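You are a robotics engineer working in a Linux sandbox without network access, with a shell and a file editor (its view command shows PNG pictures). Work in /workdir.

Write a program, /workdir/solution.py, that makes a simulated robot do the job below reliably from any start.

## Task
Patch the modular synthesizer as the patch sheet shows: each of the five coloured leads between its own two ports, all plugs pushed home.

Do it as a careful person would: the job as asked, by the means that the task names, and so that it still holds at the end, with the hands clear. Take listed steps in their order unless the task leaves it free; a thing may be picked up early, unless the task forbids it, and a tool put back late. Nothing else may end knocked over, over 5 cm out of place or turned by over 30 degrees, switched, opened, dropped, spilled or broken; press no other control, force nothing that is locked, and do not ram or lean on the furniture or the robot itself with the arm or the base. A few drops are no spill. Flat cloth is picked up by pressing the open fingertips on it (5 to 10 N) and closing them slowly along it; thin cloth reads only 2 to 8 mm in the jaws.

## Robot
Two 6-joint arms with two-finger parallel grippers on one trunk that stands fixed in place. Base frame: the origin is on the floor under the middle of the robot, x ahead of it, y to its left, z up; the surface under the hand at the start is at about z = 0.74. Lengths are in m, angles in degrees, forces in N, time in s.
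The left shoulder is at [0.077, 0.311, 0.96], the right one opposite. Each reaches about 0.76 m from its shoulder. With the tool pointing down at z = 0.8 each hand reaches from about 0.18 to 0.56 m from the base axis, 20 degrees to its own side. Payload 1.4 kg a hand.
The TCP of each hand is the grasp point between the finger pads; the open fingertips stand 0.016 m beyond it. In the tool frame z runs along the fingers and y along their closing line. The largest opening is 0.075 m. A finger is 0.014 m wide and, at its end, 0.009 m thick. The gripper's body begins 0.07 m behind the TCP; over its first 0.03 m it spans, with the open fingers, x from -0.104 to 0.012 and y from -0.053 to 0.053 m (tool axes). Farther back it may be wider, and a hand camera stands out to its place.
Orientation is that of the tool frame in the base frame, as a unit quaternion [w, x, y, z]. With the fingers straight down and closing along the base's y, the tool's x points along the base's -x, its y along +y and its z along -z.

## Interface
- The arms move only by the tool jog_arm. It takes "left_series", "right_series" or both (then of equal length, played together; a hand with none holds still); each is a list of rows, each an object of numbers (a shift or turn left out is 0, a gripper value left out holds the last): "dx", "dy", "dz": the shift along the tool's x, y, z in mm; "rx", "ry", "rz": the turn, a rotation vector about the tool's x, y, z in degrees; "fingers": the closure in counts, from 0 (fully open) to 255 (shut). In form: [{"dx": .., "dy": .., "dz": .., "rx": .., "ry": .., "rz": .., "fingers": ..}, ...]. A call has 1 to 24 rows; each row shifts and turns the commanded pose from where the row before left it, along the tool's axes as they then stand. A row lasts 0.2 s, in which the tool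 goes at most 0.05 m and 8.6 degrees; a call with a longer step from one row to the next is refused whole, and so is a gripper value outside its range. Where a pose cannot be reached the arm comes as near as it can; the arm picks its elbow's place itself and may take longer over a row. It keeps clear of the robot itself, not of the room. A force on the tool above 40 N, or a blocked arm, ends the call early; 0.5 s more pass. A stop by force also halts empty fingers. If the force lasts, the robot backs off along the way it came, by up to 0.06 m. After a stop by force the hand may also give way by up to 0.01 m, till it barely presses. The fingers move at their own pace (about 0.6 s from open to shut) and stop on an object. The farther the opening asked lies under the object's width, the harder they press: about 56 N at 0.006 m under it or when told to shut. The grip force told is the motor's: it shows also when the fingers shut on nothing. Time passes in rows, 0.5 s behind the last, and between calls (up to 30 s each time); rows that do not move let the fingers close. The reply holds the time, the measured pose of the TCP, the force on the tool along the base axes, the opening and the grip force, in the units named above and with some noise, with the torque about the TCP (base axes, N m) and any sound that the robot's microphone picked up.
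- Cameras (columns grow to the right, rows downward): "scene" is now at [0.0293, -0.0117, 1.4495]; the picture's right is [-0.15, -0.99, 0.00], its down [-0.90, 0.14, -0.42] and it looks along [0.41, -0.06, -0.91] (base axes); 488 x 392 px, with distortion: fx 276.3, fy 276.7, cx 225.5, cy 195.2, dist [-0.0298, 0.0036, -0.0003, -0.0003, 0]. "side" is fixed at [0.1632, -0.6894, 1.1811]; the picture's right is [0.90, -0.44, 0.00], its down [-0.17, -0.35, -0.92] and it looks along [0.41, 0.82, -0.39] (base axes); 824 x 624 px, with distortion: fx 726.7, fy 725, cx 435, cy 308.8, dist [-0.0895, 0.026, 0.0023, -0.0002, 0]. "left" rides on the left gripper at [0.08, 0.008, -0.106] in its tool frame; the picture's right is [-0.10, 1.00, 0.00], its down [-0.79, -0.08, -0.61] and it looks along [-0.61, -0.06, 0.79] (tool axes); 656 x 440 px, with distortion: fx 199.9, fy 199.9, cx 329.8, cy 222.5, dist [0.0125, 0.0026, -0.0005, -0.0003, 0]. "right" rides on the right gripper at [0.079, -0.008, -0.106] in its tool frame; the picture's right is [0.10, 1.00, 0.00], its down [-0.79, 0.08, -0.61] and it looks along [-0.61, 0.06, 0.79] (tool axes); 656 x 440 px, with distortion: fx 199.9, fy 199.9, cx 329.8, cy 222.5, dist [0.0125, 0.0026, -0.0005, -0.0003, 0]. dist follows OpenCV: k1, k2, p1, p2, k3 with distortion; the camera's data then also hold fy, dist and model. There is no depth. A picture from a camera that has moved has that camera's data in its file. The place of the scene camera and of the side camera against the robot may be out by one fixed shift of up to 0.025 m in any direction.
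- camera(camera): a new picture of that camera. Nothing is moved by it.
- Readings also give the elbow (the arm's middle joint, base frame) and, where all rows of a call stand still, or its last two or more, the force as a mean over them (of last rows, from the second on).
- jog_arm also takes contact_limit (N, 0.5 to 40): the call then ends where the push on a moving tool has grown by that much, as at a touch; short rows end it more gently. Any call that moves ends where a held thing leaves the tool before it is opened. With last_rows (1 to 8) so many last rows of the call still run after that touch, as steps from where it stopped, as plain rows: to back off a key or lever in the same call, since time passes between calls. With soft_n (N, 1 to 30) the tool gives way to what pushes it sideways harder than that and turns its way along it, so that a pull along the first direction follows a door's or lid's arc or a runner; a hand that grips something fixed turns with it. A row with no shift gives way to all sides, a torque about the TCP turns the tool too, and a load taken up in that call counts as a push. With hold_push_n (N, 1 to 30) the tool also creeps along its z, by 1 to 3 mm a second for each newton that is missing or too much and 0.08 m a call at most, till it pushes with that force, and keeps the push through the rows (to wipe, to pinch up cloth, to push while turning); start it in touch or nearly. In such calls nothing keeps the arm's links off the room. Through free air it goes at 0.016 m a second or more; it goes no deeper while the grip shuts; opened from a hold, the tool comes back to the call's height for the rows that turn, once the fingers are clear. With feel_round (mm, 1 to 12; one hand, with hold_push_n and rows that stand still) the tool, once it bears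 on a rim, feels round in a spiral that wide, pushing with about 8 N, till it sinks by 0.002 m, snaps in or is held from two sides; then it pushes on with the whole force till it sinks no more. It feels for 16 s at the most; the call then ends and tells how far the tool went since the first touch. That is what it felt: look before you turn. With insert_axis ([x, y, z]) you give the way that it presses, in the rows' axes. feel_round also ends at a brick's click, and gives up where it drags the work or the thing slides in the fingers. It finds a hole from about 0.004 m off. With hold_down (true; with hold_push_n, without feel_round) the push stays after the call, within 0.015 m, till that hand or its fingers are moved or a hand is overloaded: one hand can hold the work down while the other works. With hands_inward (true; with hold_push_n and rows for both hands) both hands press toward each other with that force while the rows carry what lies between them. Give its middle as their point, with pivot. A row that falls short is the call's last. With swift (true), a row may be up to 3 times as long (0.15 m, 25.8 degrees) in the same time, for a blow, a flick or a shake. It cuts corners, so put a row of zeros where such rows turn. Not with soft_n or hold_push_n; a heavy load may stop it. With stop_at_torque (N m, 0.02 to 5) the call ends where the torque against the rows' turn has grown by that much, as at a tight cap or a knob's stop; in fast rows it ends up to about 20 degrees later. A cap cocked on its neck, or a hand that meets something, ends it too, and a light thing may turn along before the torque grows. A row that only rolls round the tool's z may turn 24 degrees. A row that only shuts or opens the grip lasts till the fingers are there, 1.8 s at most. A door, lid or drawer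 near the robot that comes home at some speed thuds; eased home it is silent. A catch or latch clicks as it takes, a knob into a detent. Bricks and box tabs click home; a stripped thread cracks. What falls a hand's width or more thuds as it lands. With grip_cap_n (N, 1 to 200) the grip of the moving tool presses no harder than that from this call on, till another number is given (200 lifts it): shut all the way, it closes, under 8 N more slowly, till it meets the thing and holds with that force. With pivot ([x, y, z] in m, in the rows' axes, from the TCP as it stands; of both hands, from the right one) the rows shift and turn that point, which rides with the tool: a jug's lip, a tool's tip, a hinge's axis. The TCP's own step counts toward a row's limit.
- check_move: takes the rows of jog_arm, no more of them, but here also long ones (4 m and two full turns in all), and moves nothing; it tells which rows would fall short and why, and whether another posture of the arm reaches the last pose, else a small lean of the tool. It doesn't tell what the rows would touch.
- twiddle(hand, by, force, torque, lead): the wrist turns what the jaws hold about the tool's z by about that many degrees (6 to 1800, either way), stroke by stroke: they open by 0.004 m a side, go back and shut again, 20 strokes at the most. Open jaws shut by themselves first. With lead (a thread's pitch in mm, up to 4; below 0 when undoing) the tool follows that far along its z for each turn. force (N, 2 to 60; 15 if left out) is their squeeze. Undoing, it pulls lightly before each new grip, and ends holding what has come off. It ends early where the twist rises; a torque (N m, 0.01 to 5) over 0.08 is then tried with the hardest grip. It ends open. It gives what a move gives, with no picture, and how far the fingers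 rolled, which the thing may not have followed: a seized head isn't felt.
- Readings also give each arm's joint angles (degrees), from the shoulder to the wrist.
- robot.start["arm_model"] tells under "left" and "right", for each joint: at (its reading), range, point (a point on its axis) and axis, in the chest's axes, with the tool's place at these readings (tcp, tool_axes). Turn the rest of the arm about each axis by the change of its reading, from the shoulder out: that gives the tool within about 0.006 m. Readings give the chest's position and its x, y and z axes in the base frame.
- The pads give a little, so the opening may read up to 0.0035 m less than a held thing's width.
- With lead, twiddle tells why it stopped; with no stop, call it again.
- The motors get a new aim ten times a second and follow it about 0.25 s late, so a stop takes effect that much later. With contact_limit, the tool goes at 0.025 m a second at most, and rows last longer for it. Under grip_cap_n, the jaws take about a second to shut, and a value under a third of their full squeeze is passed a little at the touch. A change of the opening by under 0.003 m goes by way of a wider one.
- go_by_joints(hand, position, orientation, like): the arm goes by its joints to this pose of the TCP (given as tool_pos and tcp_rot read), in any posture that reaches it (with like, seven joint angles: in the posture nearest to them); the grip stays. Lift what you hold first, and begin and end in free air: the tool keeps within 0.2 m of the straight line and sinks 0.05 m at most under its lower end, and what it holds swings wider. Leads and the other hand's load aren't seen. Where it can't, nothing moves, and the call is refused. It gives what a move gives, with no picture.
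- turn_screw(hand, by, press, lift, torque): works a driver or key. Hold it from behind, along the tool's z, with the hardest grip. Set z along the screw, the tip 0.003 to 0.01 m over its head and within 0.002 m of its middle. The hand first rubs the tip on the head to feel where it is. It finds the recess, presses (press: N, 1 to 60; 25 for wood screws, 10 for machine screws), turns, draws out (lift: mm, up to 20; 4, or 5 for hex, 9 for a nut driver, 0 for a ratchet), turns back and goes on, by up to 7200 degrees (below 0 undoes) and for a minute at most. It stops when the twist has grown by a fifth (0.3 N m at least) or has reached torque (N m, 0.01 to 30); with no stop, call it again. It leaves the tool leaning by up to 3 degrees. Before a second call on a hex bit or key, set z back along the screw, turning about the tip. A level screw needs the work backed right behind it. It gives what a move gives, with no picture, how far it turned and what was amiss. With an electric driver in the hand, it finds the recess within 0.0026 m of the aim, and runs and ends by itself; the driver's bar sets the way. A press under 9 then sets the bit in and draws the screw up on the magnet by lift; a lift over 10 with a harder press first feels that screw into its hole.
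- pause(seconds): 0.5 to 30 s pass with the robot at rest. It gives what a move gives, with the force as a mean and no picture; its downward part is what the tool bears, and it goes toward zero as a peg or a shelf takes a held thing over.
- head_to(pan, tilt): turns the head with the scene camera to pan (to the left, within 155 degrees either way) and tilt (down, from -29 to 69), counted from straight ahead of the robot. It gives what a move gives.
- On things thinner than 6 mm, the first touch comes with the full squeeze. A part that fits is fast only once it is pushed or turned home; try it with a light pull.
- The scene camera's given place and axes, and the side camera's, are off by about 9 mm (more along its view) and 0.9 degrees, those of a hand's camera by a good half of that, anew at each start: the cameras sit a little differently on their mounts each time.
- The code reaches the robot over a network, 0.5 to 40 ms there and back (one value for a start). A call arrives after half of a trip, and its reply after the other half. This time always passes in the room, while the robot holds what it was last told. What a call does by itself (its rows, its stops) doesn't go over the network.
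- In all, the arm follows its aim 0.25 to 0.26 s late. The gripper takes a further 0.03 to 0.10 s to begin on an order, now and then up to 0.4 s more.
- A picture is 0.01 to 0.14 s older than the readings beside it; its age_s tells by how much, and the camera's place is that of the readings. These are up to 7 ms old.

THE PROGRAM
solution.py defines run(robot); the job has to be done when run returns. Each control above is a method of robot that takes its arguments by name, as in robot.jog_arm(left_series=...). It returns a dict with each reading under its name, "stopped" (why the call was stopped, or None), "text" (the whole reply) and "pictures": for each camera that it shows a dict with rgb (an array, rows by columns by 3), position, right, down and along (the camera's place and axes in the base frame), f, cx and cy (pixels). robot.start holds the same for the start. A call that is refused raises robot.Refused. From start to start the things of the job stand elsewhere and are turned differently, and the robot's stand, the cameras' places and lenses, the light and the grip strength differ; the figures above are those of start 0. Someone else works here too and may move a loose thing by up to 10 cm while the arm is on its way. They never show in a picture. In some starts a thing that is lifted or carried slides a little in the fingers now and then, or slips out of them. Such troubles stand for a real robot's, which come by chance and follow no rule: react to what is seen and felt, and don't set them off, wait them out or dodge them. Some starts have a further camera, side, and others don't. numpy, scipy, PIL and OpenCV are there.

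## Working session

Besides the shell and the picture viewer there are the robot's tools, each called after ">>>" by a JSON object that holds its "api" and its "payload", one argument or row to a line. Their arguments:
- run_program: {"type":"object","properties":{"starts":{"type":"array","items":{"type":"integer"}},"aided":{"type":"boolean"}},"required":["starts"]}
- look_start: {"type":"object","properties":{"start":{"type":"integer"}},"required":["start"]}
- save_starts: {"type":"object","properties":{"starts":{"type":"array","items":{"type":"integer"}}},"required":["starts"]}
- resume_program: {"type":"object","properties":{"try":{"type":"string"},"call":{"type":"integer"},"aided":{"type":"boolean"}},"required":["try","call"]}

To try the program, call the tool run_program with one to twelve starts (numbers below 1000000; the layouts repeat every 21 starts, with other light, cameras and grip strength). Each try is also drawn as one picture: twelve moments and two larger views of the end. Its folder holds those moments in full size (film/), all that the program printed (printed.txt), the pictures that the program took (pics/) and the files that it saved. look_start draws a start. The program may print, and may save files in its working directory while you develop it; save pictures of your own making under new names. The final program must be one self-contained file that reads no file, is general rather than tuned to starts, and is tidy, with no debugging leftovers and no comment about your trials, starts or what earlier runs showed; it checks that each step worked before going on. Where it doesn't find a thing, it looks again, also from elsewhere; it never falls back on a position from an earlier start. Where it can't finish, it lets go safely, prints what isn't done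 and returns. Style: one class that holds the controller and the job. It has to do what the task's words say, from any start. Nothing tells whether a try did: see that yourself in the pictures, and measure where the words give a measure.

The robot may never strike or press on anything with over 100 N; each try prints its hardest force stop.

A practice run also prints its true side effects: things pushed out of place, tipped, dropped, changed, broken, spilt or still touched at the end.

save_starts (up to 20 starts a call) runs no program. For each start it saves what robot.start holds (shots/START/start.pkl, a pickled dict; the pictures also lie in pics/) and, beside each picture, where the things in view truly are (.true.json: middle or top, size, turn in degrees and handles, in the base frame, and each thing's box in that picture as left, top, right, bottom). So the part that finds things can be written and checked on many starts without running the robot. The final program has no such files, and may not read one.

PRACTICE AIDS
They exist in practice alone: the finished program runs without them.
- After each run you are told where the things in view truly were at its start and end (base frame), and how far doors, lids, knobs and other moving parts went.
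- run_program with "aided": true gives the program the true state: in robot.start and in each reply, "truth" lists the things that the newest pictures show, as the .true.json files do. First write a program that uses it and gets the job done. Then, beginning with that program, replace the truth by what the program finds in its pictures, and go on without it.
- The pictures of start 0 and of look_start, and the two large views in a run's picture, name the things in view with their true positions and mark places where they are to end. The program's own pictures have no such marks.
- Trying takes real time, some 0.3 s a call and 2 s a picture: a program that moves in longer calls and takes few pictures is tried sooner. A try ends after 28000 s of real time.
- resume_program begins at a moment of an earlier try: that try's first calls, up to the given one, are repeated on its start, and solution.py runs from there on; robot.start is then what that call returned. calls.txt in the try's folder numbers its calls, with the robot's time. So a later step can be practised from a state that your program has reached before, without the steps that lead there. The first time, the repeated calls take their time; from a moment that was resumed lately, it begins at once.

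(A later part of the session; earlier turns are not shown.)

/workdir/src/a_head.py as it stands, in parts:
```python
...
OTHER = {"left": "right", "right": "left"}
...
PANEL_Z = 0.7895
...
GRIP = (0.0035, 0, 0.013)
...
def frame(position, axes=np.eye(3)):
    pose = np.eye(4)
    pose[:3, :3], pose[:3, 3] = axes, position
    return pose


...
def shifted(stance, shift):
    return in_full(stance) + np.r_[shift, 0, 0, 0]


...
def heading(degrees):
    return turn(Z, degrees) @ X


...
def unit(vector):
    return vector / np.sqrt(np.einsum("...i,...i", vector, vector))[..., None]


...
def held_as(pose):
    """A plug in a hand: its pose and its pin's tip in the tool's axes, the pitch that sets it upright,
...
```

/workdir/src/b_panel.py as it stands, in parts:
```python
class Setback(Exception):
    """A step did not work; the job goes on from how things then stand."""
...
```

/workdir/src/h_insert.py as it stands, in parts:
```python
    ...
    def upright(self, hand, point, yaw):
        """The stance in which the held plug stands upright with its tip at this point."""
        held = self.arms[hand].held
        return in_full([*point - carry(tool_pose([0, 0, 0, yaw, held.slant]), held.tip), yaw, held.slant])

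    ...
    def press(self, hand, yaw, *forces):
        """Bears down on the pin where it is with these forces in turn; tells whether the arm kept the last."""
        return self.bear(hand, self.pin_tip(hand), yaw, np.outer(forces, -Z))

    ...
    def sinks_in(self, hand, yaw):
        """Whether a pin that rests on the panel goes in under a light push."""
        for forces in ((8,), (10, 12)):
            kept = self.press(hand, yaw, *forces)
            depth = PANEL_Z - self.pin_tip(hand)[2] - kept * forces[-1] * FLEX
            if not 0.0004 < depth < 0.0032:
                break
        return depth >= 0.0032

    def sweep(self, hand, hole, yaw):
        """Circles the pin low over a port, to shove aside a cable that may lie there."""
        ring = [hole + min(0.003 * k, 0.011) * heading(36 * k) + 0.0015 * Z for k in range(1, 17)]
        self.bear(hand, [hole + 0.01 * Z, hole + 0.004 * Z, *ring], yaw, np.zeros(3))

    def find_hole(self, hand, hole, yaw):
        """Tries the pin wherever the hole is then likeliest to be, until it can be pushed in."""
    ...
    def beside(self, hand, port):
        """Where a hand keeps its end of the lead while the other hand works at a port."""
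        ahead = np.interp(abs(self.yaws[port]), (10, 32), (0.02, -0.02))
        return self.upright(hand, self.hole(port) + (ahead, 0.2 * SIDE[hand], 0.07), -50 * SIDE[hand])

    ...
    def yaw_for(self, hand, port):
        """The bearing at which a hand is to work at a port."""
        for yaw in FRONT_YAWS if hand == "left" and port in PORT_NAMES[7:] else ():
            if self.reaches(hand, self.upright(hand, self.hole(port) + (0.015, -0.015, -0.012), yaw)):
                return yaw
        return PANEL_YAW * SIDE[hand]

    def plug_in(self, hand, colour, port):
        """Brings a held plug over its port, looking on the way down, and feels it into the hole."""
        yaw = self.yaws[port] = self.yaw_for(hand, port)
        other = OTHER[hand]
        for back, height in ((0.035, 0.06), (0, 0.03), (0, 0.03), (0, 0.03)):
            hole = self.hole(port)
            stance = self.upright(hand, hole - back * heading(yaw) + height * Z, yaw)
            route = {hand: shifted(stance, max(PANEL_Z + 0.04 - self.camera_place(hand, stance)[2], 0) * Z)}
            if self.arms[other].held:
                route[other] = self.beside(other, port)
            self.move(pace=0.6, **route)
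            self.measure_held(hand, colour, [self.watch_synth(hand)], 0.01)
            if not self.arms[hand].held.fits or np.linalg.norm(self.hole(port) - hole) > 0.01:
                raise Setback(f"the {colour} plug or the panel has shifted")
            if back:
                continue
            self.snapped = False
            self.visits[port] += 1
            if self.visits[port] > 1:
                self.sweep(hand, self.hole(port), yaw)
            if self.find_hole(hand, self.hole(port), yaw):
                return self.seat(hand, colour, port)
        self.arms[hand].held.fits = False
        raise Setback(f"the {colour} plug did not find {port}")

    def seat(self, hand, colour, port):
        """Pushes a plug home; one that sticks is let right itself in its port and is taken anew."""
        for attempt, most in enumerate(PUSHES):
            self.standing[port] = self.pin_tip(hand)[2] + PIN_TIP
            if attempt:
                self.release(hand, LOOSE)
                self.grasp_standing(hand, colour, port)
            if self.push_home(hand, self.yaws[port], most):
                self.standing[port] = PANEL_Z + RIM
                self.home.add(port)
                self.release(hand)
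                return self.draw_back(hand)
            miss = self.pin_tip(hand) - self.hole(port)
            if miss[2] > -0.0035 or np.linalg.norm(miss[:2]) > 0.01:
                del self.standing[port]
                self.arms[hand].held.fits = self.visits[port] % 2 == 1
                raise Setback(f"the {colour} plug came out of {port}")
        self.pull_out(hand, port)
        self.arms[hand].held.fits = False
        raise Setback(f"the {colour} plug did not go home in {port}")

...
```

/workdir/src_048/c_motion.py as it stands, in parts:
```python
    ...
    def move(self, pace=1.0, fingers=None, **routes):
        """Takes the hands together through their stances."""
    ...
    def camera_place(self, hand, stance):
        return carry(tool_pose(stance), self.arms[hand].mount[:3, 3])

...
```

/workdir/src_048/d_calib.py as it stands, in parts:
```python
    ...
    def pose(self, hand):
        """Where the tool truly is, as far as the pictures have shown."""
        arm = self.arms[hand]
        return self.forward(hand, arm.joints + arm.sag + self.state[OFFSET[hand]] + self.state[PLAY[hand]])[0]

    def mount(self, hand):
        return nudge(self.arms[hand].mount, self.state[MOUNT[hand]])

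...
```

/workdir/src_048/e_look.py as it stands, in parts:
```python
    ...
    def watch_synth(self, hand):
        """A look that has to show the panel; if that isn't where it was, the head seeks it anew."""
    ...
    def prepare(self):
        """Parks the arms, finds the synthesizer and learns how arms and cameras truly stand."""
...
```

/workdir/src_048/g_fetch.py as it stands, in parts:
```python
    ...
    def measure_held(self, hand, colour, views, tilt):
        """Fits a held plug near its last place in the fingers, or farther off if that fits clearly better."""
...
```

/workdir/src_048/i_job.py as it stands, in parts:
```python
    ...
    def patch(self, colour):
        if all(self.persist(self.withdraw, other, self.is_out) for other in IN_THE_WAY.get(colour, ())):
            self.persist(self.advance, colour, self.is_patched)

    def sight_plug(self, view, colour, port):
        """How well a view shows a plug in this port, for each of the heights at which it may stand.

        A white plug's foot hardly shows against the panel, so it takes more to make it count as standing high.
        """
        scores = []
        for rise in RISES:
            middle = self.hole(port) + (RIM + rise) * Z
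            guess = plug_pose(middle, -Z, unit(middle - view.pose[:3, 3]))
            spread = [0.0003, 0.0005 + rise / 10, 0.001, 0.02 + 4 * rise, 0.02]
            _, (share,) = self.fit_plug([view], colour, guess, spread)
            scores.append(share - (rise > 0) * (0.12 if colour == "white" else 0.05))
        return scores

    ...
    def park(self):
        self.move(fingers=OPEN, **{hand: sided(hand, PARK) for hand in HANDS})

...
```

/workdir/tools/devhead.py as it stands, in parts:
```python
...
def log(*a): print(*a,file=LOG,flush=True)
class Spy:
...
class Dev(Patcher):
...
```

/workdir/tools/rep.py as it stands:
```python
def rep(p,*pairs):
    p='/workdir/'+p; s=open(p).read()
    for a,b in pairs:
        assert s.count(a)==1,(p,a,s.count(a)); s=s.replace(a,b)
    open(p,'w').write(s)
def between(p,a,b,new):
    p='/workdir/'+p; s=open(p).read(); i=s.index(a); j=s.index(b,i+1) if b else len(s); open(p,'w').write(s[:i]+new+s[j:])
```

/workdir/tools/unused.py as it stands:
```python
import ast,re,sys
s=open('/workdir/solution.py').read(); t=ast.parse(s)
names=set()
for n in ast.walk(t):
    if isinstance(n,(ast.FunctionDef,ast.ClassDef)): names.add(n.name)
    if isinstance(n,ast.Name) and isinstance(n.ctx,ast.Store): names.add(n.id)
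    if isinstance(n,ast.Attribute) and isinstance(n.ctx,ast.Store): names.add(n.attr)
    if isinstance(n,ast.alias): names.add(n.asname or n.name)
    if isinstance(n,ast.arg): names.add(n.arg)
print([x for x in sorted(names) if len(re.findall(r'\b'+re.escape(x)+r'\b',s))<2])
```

```bash
cd /workdir; cp -r src src_050; cat > /tmp/ed.py <<'EOF'
exec(open('/workdir/tools/rep.py').read())
rep('src/h_insert.py',
('''                break
        return depth >= 0.0032
''','''                break
        if depth > 0.015 and not self.snapped:
            self.press(hand, yaw, 0)
            self.arms[hand].held.fits = False
            raise Setback(f"the {hand} hand's pin has missed the panel")
        return depth >= 0.0032
'''),
("self.arms[hand].held.fits = self.visits[port] % 2 == 1","self.arms[hand].held.fits = self.visits[port] == 1"))
between('src/h_insert.py','    def plug_in(','    def seat(','''    def hover(self, hand, colour, port, back, height):
        """Holds a plug's pin over a port, or back from it, and looks how both stand."""
        hole, yaw, other = self.hole(port), self.yaws[port], OTHER[hand]
        stance = self.upright(hand, hole - back * heading(yaw) + height * Z, yaw)
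        route = {hand: shifted(stance, max(PANEL_Z + 0.04 - self.camera_place(hand, stance)[2], 0) * Z)}
        if self.arms[other].held:
            route[other] = self.beside(other, port)
        self.move(pace=0.6, **route)
        self.measure_held(hand, colour, [self.watch_synth(hand)], 0.01)
        if not self.arms[hand].held.fits or np.linalg.norm(self.hole(port) - hole) > 0.01:
            raise Setback(f"the {colour} plug or the panel has shifted")

    def plug_in(self, hand, colour, port):
        """Brings a held plug over its port, looking on the way down, and feels it into the hole.

        A hand's own camera hardly tells how far off its plug is, so after a miss it is supposed nearer and farther.
        """
        arm = self.arms[hand]
        yaw = self.yaws[port] = self.yaw_for(hand, port)
        self.hover(hand, colour, port, 0.035, 0.06)
        sight = unit(arm.held.pose[:3, 3] - arm.mount[:3, 3])
        step = np.copysign(0.01, (GRIP - arm.held.pose[:3, 3]) @ sight - 0.003) * sight
        for shift in (0, 1, -2):
            arm.held = held_as(frame(shift * step) @ arm.held.pose)
            self.hover(hand, colour, port, 0, 0.03)
            self.snapped = False
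            self.visits[port] += 1
            if self.visits[port] > 1:
                self.sweep(hand, self.hole(port), yaw)
            if self.find_hole(hand, self.hole(port), yaw):
                return self.seat(hand, colour, port)
        arm.held.fits = False
        raise Setback(f"the {colour} plug did not find {port}")

''')
rep('src/i_job.py',('''        A white plug's foot hardly shows against the panel, so it takes more to make it count as standing high.
''','''        A white plug hardly shows against the panel: it gets the benefit of the doubt, and its snap counts for more.
'''))
EOF
python /tmp/ed.py; cat > e23.py <<'EOF'
class Off(Dev):
    """the held plug's depth is secretly misjudged"""
    k=0
    def measure_depth(s,h,col,views):
        Dev.measure_depth(s,h,col,views)
        if (h,col) in s.done: return
        s.done.add((h,col)); d=s.rng.choice([0,0,-0.012,-0.009,0.009,0.012,0.016]); a=s.arms[h]
        a.held=held_as(frame(d*unit(a.held.pose[:3,3]-a.mount[:3,3]))@a.held.pose); log('FAKE',col,h,d)
def run(robot):
    import traceback
    try:
        s=Off(Spy(robot)); s.done=set(); s.rng=np.random.default_rng(int(abs(robot.start['pictures']['scene']['rgb'].astype(int).sum()))); s.robot.most=10; s.most_setbacks=12
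        s.prepare()
        for col in ('green','white'): s.patch(col)
        s.park()
    except Exception as e: log(traceback.format_exc()[-500:] if not isinstance(e,SystemError) else 'ABORT')
    print(len(s.home),s.robot.time)
EOF
sh mk.sh e23.py; cat src/[a-z]_*.py | awk 'length>120'
```

```text
(no output)
```

>>> {"api": "run_program", "payload": {
  "starts": [208,220,221,222,223],
  "aided": true
}}

```text
start 208: the program ran to its end; ended at 785 s after 667 calls; force stops 0; side effects: none; picture: runs/051_start208/film.png
truly, at the start (base frame, m): red synth lead middle [0.306, -0.167, 0.744]; red plug middle [0.396, -0.17, 0.746], turned -107.0 degrees; red plug middle [0.4, -0.208, 0.746], turned -104.0 degrees; yellow synth lead middle [0.333, 0.054, 0.743]; yellow plug middle [0.427, 0.078, 0.746], turned -88.0 degrees; yellow plug middle [0.429, 0.036, 0.746], turned -88.0 degrees; green synth lead middle [0.432, -0.356, 0.743]; green plug middle [0.524, -0.322, 0.746], turned -82.0 degrees; green plug middle [0.53, -0.364, 0.746], turned -82.0 degrees; blue synth lead middle [0.345, -0.05, 0.743]; blue plug middle [0.434, -0.011, 0.746], turned -78.0 degrees; blue plug middle [0.443, -0.052, 0.746], turned -79.0 degrees; white synth lead middle [0.323, -0.115, 0.744]; white plug middle [0.425, -0.092, 0.746], turned -87.0 degrees; white plug middle [0.412, -0.133, 0.746], turned -86.0 degrees; low block middle [0.305, 0.295, 0.755], turned -86.0 degrees
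truly, at the end (base frame, m): red synth lead middle [0.366, -0.125, 0.746]; red plug middle [0.423, -0.194, 0.746], turned 47.0 degrees; red plug middle [0.4, -0.213, 0.747], turned 14.0 degrees; yellow synth lead middle [0.333, 0.054, 0.743]; yellow plug middle [0.427, 0.078, 0.746], turned -88.0 degrees; yellow plug middle [0.429, 0.036, 0.746], turned -88.0 degrees; green synth lead middle [0.6, -0.08, 0.822]; green plug middle [0.559, -0.052, 0.802], turned 150.0 degrees; green plug middle [0.559, -0.1, 0.802], turned 92.0 degrees; blue synth lead middle [0.345, -0.05, 0.743]; blue plug middle [0.434, -0.011, 0.746], turned -78.0 degrees; blue plug middle [0.443, -0.052, 0.746], turned -79.0 degrees; white synth lead middle [0.572, -0.216, 0.824]; white plug middle [0.515, -0.196, 0.802], turned 168.0 degrees; white plug middle [0.559, -0.245, 0.802], turned 122.0 degrees; short block middle [0.385, 0.295, 0.767], turned -97.0 degrees
truly, parts that move: brown mailer left inner wall turns from 90 (shut) to 0 (open) degrees: -0 at the start, -0 to -0 on the way, -0 at the end
Setback: the white plug came out of AMPLIFIER LEVEL.
4 784.5

start 220: the program ran to its end; ended at 657 s after 556 calls; force stops 0; side effects: none; picture: runs/051_start220/film.png
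truly, at the start (base frame, m): red synth lead middle [0.291, -0.18, 0.743]; red plug middle [0.381, -0.141, 0.746], turned -79.0 degrees; red plug middle [0.388, -0.183, 0.746], turned -79.0 degrees; yellow synth lead middle [0.278, 0.164, 0.743]; yellow plug middle [0.375, 0.15, 0.746], turned -111.0 degrees; yellow plug middle [0.36, 0.111, 0.746], turned -111.0 degrees; green synth lead middle [0.381, -0.341, 0.743]; green plug middle [0.46, -0.282, 0.746], turned -65.0 degrees; green plug middle [0.477, -0.321, 0.746], turned -65.0 degrees; blue synth lead middle [0.287, 0.037, 0.743]; blue plug middle [0.384, 0.04, 0.746], turned -100.0 degrees; blue plug middle [0.377, -0.001, 0.746], turned -100.0 degrees; white synth lead middle [0.288, -0.051, 0.743]; white plug middle [0.385, -0.038, 0.746], turned -95.0 degrees; white plug middle [0.382, -0.08, 0.746], turned -95.0 degrees; low block middle [0.305, 0.345, 0.755], turned -86.0 degrees
truly, at the end (base frame, m): red synth lead middle [0.291, -0.18, 0.743]; red plug middle [0.381, -0.141, 0.746], turned -79.0 degrees; red plug middle [0.388, -0.183, 0.746], turned -79.0 degrees; yellow synth lead middle [0.278, 0.164, 0.743]; yellow plug middle [0.375, 0.15, 0.746], turned -111.0 degrees; yellow plug middle [0.36, 0.111, 0.746], turned -111.0 degrees; green synth lead middle [0.568, -0.055, 0.823]; green plug middle [0.535, -0.018, 0.802], turned 146.0 degrees; green plug middle [0.535, -0.066, 0.802], turned 117.0 degrees; blue synth lead middle [0.287, 0.037, 0.743]; blue plug middle [0.384, 0.04, 0.746], turned -100.0 degrees; blue plug middle [0.377, -0.001, 0.746], turned -100.0 degrees; white synth lead middle [0.549, -0.164, 0.878]; white plug middle [0.535, -0.21, 0.802], turned 120.0 degrees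; white plug middle [0.491, -0.162, 0.802], turned 169.0 degrees; short block middle [0.385, 0.268, 0.767], turned -86.0 degrees
truly, parts that move: brown mailer left inner wall turns from 90 (shut) to 0 (open) degrees: -0 at the start, -0 to -0 on the way, -0 at the end
4 656.6

start 221: the program ran to its end; ended at 720 s after 602 calls; force stops 0; side effects: none; picture: runs/051_start221/film.png
truly, at the start (base frame, m): red synth lead middle [0.308, -0.137, 0.744]; red plug middle [0.384, -0.076, 0.746], turned -62.0 degrees; red plug middle [0.401, -0.108, 0.746], turned -63.0 degrees; yellow synth lead middle [0.413, 0.174, 0.743]; yellow plug middle [0.488, 0.236, 0.746], turned -62.0 degrees; yellow plug middle [0.507, 0.199, 0.746], turned -62.0 degrees; green synth lead middle [0.324, -0.203, 0.743]; green plug middle [0.422, -0.197, 0.746], turned -98.0 degrees; green plug middle [0.416, -0.237, 0.746], turned -99.0 degrees; blue synth lead middle [0.32, 0.096, 0.743]; blue plug middle [0.413, 0.124, 0.746], turned -86.0 degrees; blue plug middle [0.416, 0.082, 0.746], turned -86.0 degrees; white synth lead middle [0.294, -0.019, 0.743]; white plug middle [0.38, 0.029, 0.746], turned -73.0 degrees; white plug middle [0.392, -0.011, 0.746], turned -73.0 degrees; low block middle [0.305, 0.395, 0.755], turned -86.0 degrees
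truly, at the end (base frame, m): red synth lead middle [0.309, -0.138, 0.743]; red plug middle [0.384, -0.076, 0.746], turned -62.0 degrees; red plug middle [0.401, -0.108, 0.746], turned -61.0 degrees; yellow synth lead middle [0.413, 0.174, 0.743]; yellow plug middle [0.488, 0.236, 0.746], turned -62.0 degrees; yellow plug middle [0.507, 0.199, 0.746], turned -62.0 degrees; green synth lead middle [0.574, -0.04, 0.821]; green plug middle [0.538, -0.005, 0.802], turned 147.0 degrees; green plug middle [0.539, -0.053, 0.802], turned 121.0 degrees; blue synth lead middle [0.32, 0.096, 0.743]; blue plug middle [0.413, 0.124, 0.746], turned -86.0 degrees; blue plug middle [0.416, 0.082, 0.746], turned -86.0 degrees; white synth lead middle [0.556, -0.157, 0.825]; white plug middle [0.496, -0.149, 0.802], turned 102.0 degrees; white plug middle [0.54, -0.197, 0.802], turned 33.0 degrees; low block middle [0.305, 0.318, 0.755], turned -94.0 degrees
truly, parts that move: brown mailer left inner wall turns from 90 (shut) to 0 (open) degrees: -0 at the start, -0 to -0 on the way, -0 at the end; brown mailer left back ear turns from 90 (shut) to 0 (open) degrees: 0 at the start, 0 to 0 on the way, 0 at the end
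4 719.7

start 222: the program ran to its end; ended at 698 s after 390 calls; force stops 0; side effects: none; picture: runs/051_start222/film.png
truly, at the start (base frame, m): red synth lead middle [0.318, -0.114, 0.744]; red plug middle [0.411, -0.093, 0.746], turned -88.0 degrees; red plug middle [0.413, -0.135, 0.746], turned -88.0 degrees; yellow synth lead middle [0.384, 0.201, 0.743]; yellow plug middle [0.468, 0.251, 0.746], turned -72.0 degrees; yellow plug middle [0.481, 0.211, 0.746], turned -72.0 degrees; green synth lead middle [0.226, -0.086, 0.742]; green plug middle [0.318, -0.054, 0.746], turned -83.0 degrees; green plug middle [0.323, -0.096, 0.746], turned -83.0 degrees; blue synth lead middle [0.306, 0.099, 0.743]; blue plug middle [0.402, 0.115, 0.746], turned -93.0 degrees; blue plug middle [0.4, 0.073, 0.746], turned -93.0 degrees; white synth lead middle [0.301, -0.027, 0.743]; white plug middle [0.391, 0.008, 0.746], turned -79.0 degrees; white plug middle [0.399, -0.033, 0.746], turned -79.0 degrees; low block middle [0.305, 0.395, 0.755], turned -86.0 degrees
truly, at the end (base frame, m): red synth lead middle [0.321, -0.09, 0.743]; red plug middle [0.413, -0.093, 0.746], turned -103.0 degrees; red plug middle [0.412, -0.129, 0.746], turned -104.0 degrees; yellow synth lead middle [0.384, 0.201, 0.743]; yellow plug middle [0.468, 0.251, 0.746], turned -72.0 degrees; yellow plug middle [0.481, 0.211, 0.746], turned -72.0 degrees; green synth lead middle [0.567, -0.013, 0.887]; green plug middle [0.535, -0.035, 0.802], turned 119.0 degrees; green plug middle [0.535, 0.013, 0.802], turned 54.0 degrees; blue synth lead middle [0.306, 0.099, 0.743]; blue plug middle [0.402, 0.115, 0.746], turned -93.0 degrees; blue plug middle [0.401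, 0.074, 0.746], turned -95.0 degrees; white synth lead middle [0.492, -0.174, 0.837]; white plug middle [0.536, -0.179, 0.802], turned -84.0 degrees; white plug middle [0.492, -0.131, 0.802], turned -103.0 degrees; short block middle [0.385, 0.318, 0.767], turned -86.0 degrees
truly, parts that move: brown mailer left inner wall turns from 90 (shut) to 0 (open) degrees: -0 at the start, -0 to -0 on the way, -0 at the end
Setback: the green plug did not go home in WOBBLE SINE.
Setback: the dangling white plug was not caught.
Setback: the right hand lost its plug.
Setback: the right hand lost its plug.
4 697.9

start 223: the program ran to its end; ended at 513 s after 371 calls; force stops 0; side effects: none; picture: runs/051_start223/film.png
truly, at the start (base frame, m): red synth lead middle [0.334, -0.188, 0.743]; red plug middle [0.428, -0.163, 0.746], turned -88.0 degrees; red plug middle [0.43, -0.205, 0.746], turned -88.0 degrees; yellow synth lead middle [0.438, 0.114, 0.743]; yellow plug middle [0.532, 0.139, 0.746], turned -88.0 degrees; yellow plug middle [0.534, 0.097, 0.746], turned -88.0 degrees; green synth lead middle [0.314, -0.285, 0.743]; green plug middle [0.411, -0.27, 0.746], turned -94.0 degrees; green plug middle [0.409, -0.312, 0.746], turned -94.0 degrees; blue synth lead middle [0.3, -0.046, 0.743]; blue plug middle [0.392, -0.012, 0.746], turned -82.0 degrees; blue plug middle [0.398, -0.053, 0.746], turned -82.0 degrees; white synth lead middle [0.323, -0.112, 0.743]; white plug middle [0.418, -0.086, 0.746], turned -87.0 degrees; white plug middle [0.42, -0.128, 0.746], turned -87.0 degrees; low block middle [0.305, 0.295, 0.755], turned -86.0 degrees
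truly, at the end (base frame, m): red synth lead middle [0.334, -0.188, 0.743]; red plug middle [0.428, -0.163, 0.746], turned -88.0 degrees; red plug middle [0.43, -0.205, 0.746], turned -88.0 degrees; yellow synth lead middle [0.438, 0.114, 0.743]; yellow plug middle [0.532, 0.139, 0.746], turned -88.0 degrees; yellow plug middle [0.534, 0.097, 0.746], turned -88.0 degrees; green synth lead middle [0.591, -0.103, 0.823]; green plug middle [0.549, -0.074, 0.802], turned 145.0 degrees; green plug middle [0.551, -0.122, 0.802], turned 96.0 degrees; blue synth lead middle [0.3, -0.046, 0.743]; blue plug middle [0.392, -0.012, 0.746], turned -82.0 degrees; blue plug middle [0.398, -0.053, 0.746], turned -82.0 degrees; white synth lead middle [0.573, -0.238, 0.823]; white plug middle [0.512, -0.22, 0.802], turned 162.0 degrees; white plug middle [0.558, -0.266, 0.802], turned 106.0 degrees; short block middle [0.385, 0.295, 0.767], turned -97.0 degrees
truly, parts that move: brown mailer left inner wall turns from 90 (shut) to 0 (open) degrees: -0 at the start, -0 to -0 on the way, -0 at the end
4 512.5
```

```bash
cd /workdir; for d in runs/051_start*; do echo -n "${d#*start}: "; grep "^hole\|FAKE\|SETBACK\|STOP\|plugged\|Error" $d/log.txt | sed 's/hole //; s/left/L/; s/right/R/; s/ True //; s/ False /x/; s/plugged .*/;/' | tr '\n' ' '; echo; done
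```

```text
208: FAKE green L 0.016 FAKE green R -0.009 Lx12 L6 ; Rx12 R1 ; FAKE white L 0.012 FAKE white R -0.009 Lx12 L1 ; R4 SETBACK 541 the white plug came out of AMPLIFIER LEVEL Rx12 R1 ; 
220: FAKE green L 0.012 FAKE green R 0.009 Lx12 L1 ; Rx12 R1 ; FAKE white L -0.012 FAKE white R 0.012 Lx12 L1 ; Rx12 R12 ; 
221: FAKE green L 0.012 FAKE green R 0.016 Lx12 L5 ; Rx12 R9 ; FAKE white L 0.016 FAKE white R -0.012 Lx12 L2 ; Rx12 R1 ; 
222: FAKE green L 0.0 FAKE green R 0.009 L1 SETBACK 104 the green plug did not go home in WOBBLE SINE L1 ; R1 ; SETBACK 249 the dangling white plug was not caught   STOP 269 stopped in row 11 (R hand): the held thing L the tool; the commanded pose is now the measured one SETBACK 269 the R hand lost its plug   STOP 288 stopped in row 9 (R hand): the held thing L the tool; the commanded pose is now the measured one SETBACK 288 the R hand lost its plug FAKE white L 0.0 FAKE white R 0.0 L4 ; R1 ; 
223: FAKE green L 0.009 FAKE green R 0.009 Lx12 L3 ; Rx12 R2 ; FAKE white L 0.0 FAKE white R 0.0 L1 ; R1 ; 
```

```bash
cd /workdir && ls && ls src && cat src/[a-z]_*.py > solution.py && python -m py_compile solution.py && awk 'length>120' solution.py && python tools/unused.py; wc -l solution.py; diff <(cat final_047.py) solution.py
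```

```text
__pycache__
e1.py
e10.py
e11.py
e12.py
e13.py
e14.py
e15.py
e16.py
e17.py
e18.py
e19.py
e2.py
e20.py
e21.py
e22.py
e23.py
e3.py
e4.py
e5.py
e6.py
e7.py
e8.py
e9.py
final_047.py
lg.sh
log.txt
lw.sh
mk.sh
pics
runs
shots
solution.py
src
src_034
src_035
src_037
src_039
src_040
src_041
src_042
src_043
src_046
src_047
src_048
src_050
start0
tools
v
a_head.py
b_panel.py
c_motion.py
d_calib.py
e_look.py
f_plug.py
g_fetch.py
h_insert.py
i_job.py
z_run.py
['__init__']
1538 solution.py
115a116,117
> # Its bearings at the front row, the best first: they lay the cable's loop away from the lead's other port.
> FRONT_YAWS = (-10, -17, -24)
375a378
>         self.yaws = {}
1244a1248,1251
>         if depth > 0.015 and not self.snapped:
>             self.press(hand, yaw, 0)
>             self.arms[hand].held.fits = False
>             raise Setback(f"the {hand} hand's pin has missed the panel")
1278c1285
<         yaw = PANEL_YAW * SIDE[hand]
---
>         yaw = self.yaws[port]
1291c1298
<         yaw, middle = PANEL_YAW * SIDE[hand], np.r_[self.hole(port)[:2], self.standing[port]]
---
>         yaw, middle = self.yaws[port], np.r_[self.hole(port)[:2], self.standing[port]]
1302c1309
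<         yaw, middle = PANEL_YAW * SIDE[hand], np.r_[self.hole(port)[:2], self.standing[port]]
---
>         yaw, middle = self.yaws[port], np.r_[self.hole(port)[:2], self.standing[port]]
1312c1319,1320
<         return self.upright(hand, self.hole(port) + (-0.02, 0.2 * SIDE[hand], 0.07), -50 * SIDE[hand])
---
>         ahead = np.interp(abs(self.yaws[port]), (10, 32), (0.02, -0.02))
>         return self.upright(hand, self.hole(port) + (ahead, 0.2 * SIDE[hand], 0.07), -50 * SIDE[hand])
1316a1325,1343
>     def yaw_for(self, hand, port):
>         """The bearing at which a hand is to work at a port."""
>         for yaw in FRONT_YAWS if hand == "left" and port in PORT_NAMES[7:] else ():
>             if self.reaches(hand, self.upright(hand, self.hole(port) + (0.015, -0.015, -0.012), yaw)):
>                 return yaw
>         return PANEL_YAW * SIDE[hand]
> 
>     def hover(self, hand, colour, port, back, height):
>         """Holds a plug's pin over a port, or back from it, and looks how both stand."""
>         hole, yaw, other = self.hole(port), self.yaws[port], OTHER[hand]
>         stance = self.upright(hand, hole - back * heading(yaw) + height * Z, yaw)
>         route = {hand: shifted(stance, max(PANEL_Z + 0.04 - self.camera_place(hand, stance)[2], 0) * Z)}
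>         if self.arms[other].held:
>             route[other] = self.beside(other, port)
>         self.move(pace=0.6, **route)
>         self.measure_held(hand, colour, [self.watch_synth(hand)], 0.01)
>         if not self.arms[hand].held.fits or np.linalg.norm(self.hole(port) - hole) > 0.01:
>             raise Setback(f"the {colour} plug or the panel has shifted")
> 
1318,1331c1345,1356
<         """Brings a held plug over its port, looking on the way down, and feels it into the hole."""
<         yaw, other = PANEL_YAW * SIDE[hand], OTHER[hand]
<         for back, height in ((0.035, 0.06), (0, 0.03), (0, 0.03), (0, 0.03)):
<             hole = self.hole(port)
<             stance = self.upright(hand, hole - back * heading(yaw) + height * Z, yaw)
<             route = {hand: shifted(stance, max(PANEL_Z + 0.04 - self.camera_place(hand, stance)[2], 0) * Z)}
<             if self.arms[other].held:
<                 route[other] = self.beside(other, port)
<             self.move(pace=0.6, **route)
<             self.measure_held(hand, colour, [self.watch_synth(hand)], 0.01)
<             if not self.arms[hand].held.fits or np.linalg.norm(self.hole(port) - hole) > 0.01:
<                 raise Setback(f"the {colour} plug or the panel has shifted")
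<             if back:
<                 continue
---
>         """Brings a held plug over its port, looking on the way down, and feels it into the hole.
> 
>         A hand's own camera hardly tells how far off its plug is, so after a miss it is supposed nearer and farther.
>         """
>         arm = self.arms[hand]
>         yaw = self.yaws[port] = self.yaw_for(hand, port)
>         self.hover(hand, colour, port, 0.035, 0.06)
>         sight = unit(arm.held.pose[:3, 3] - arm.mount[:3, 3])
>         step = np.copysign(0.01, (GRIP - arm.held.pose[:3, 3]) @ sight - 0.003) * sight
>         for shift in (0, 1, -2):
>             arm.held = held_as(frame(shift * step) @ arm.held.pose)
>             self.hover(hand, colour, port, 0, 0.03)
1338c1363
<         self.arms[hand].held.fits = False
---
>         arm.held.fits = False
1348c1373
<             if self.push_home(hand, PANEL_YAW * SIDE[hand], most):
---
>             if self.push_home(hand, self.yaws[port], most):
1356c1381
<                 self.arms[hand].held.fits = self.visits[port] % 2 == 1
---
>                 self.arms[hand].held.fits = self.visits[port] == 1
1464c1489
<         A white plug's foot hardly shows against the panel, so it takes more to make it count as standing high.
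---
>         A white plug hardly shows against the panel: it gets the benefit of the doubt, and its snap counts for more.
```

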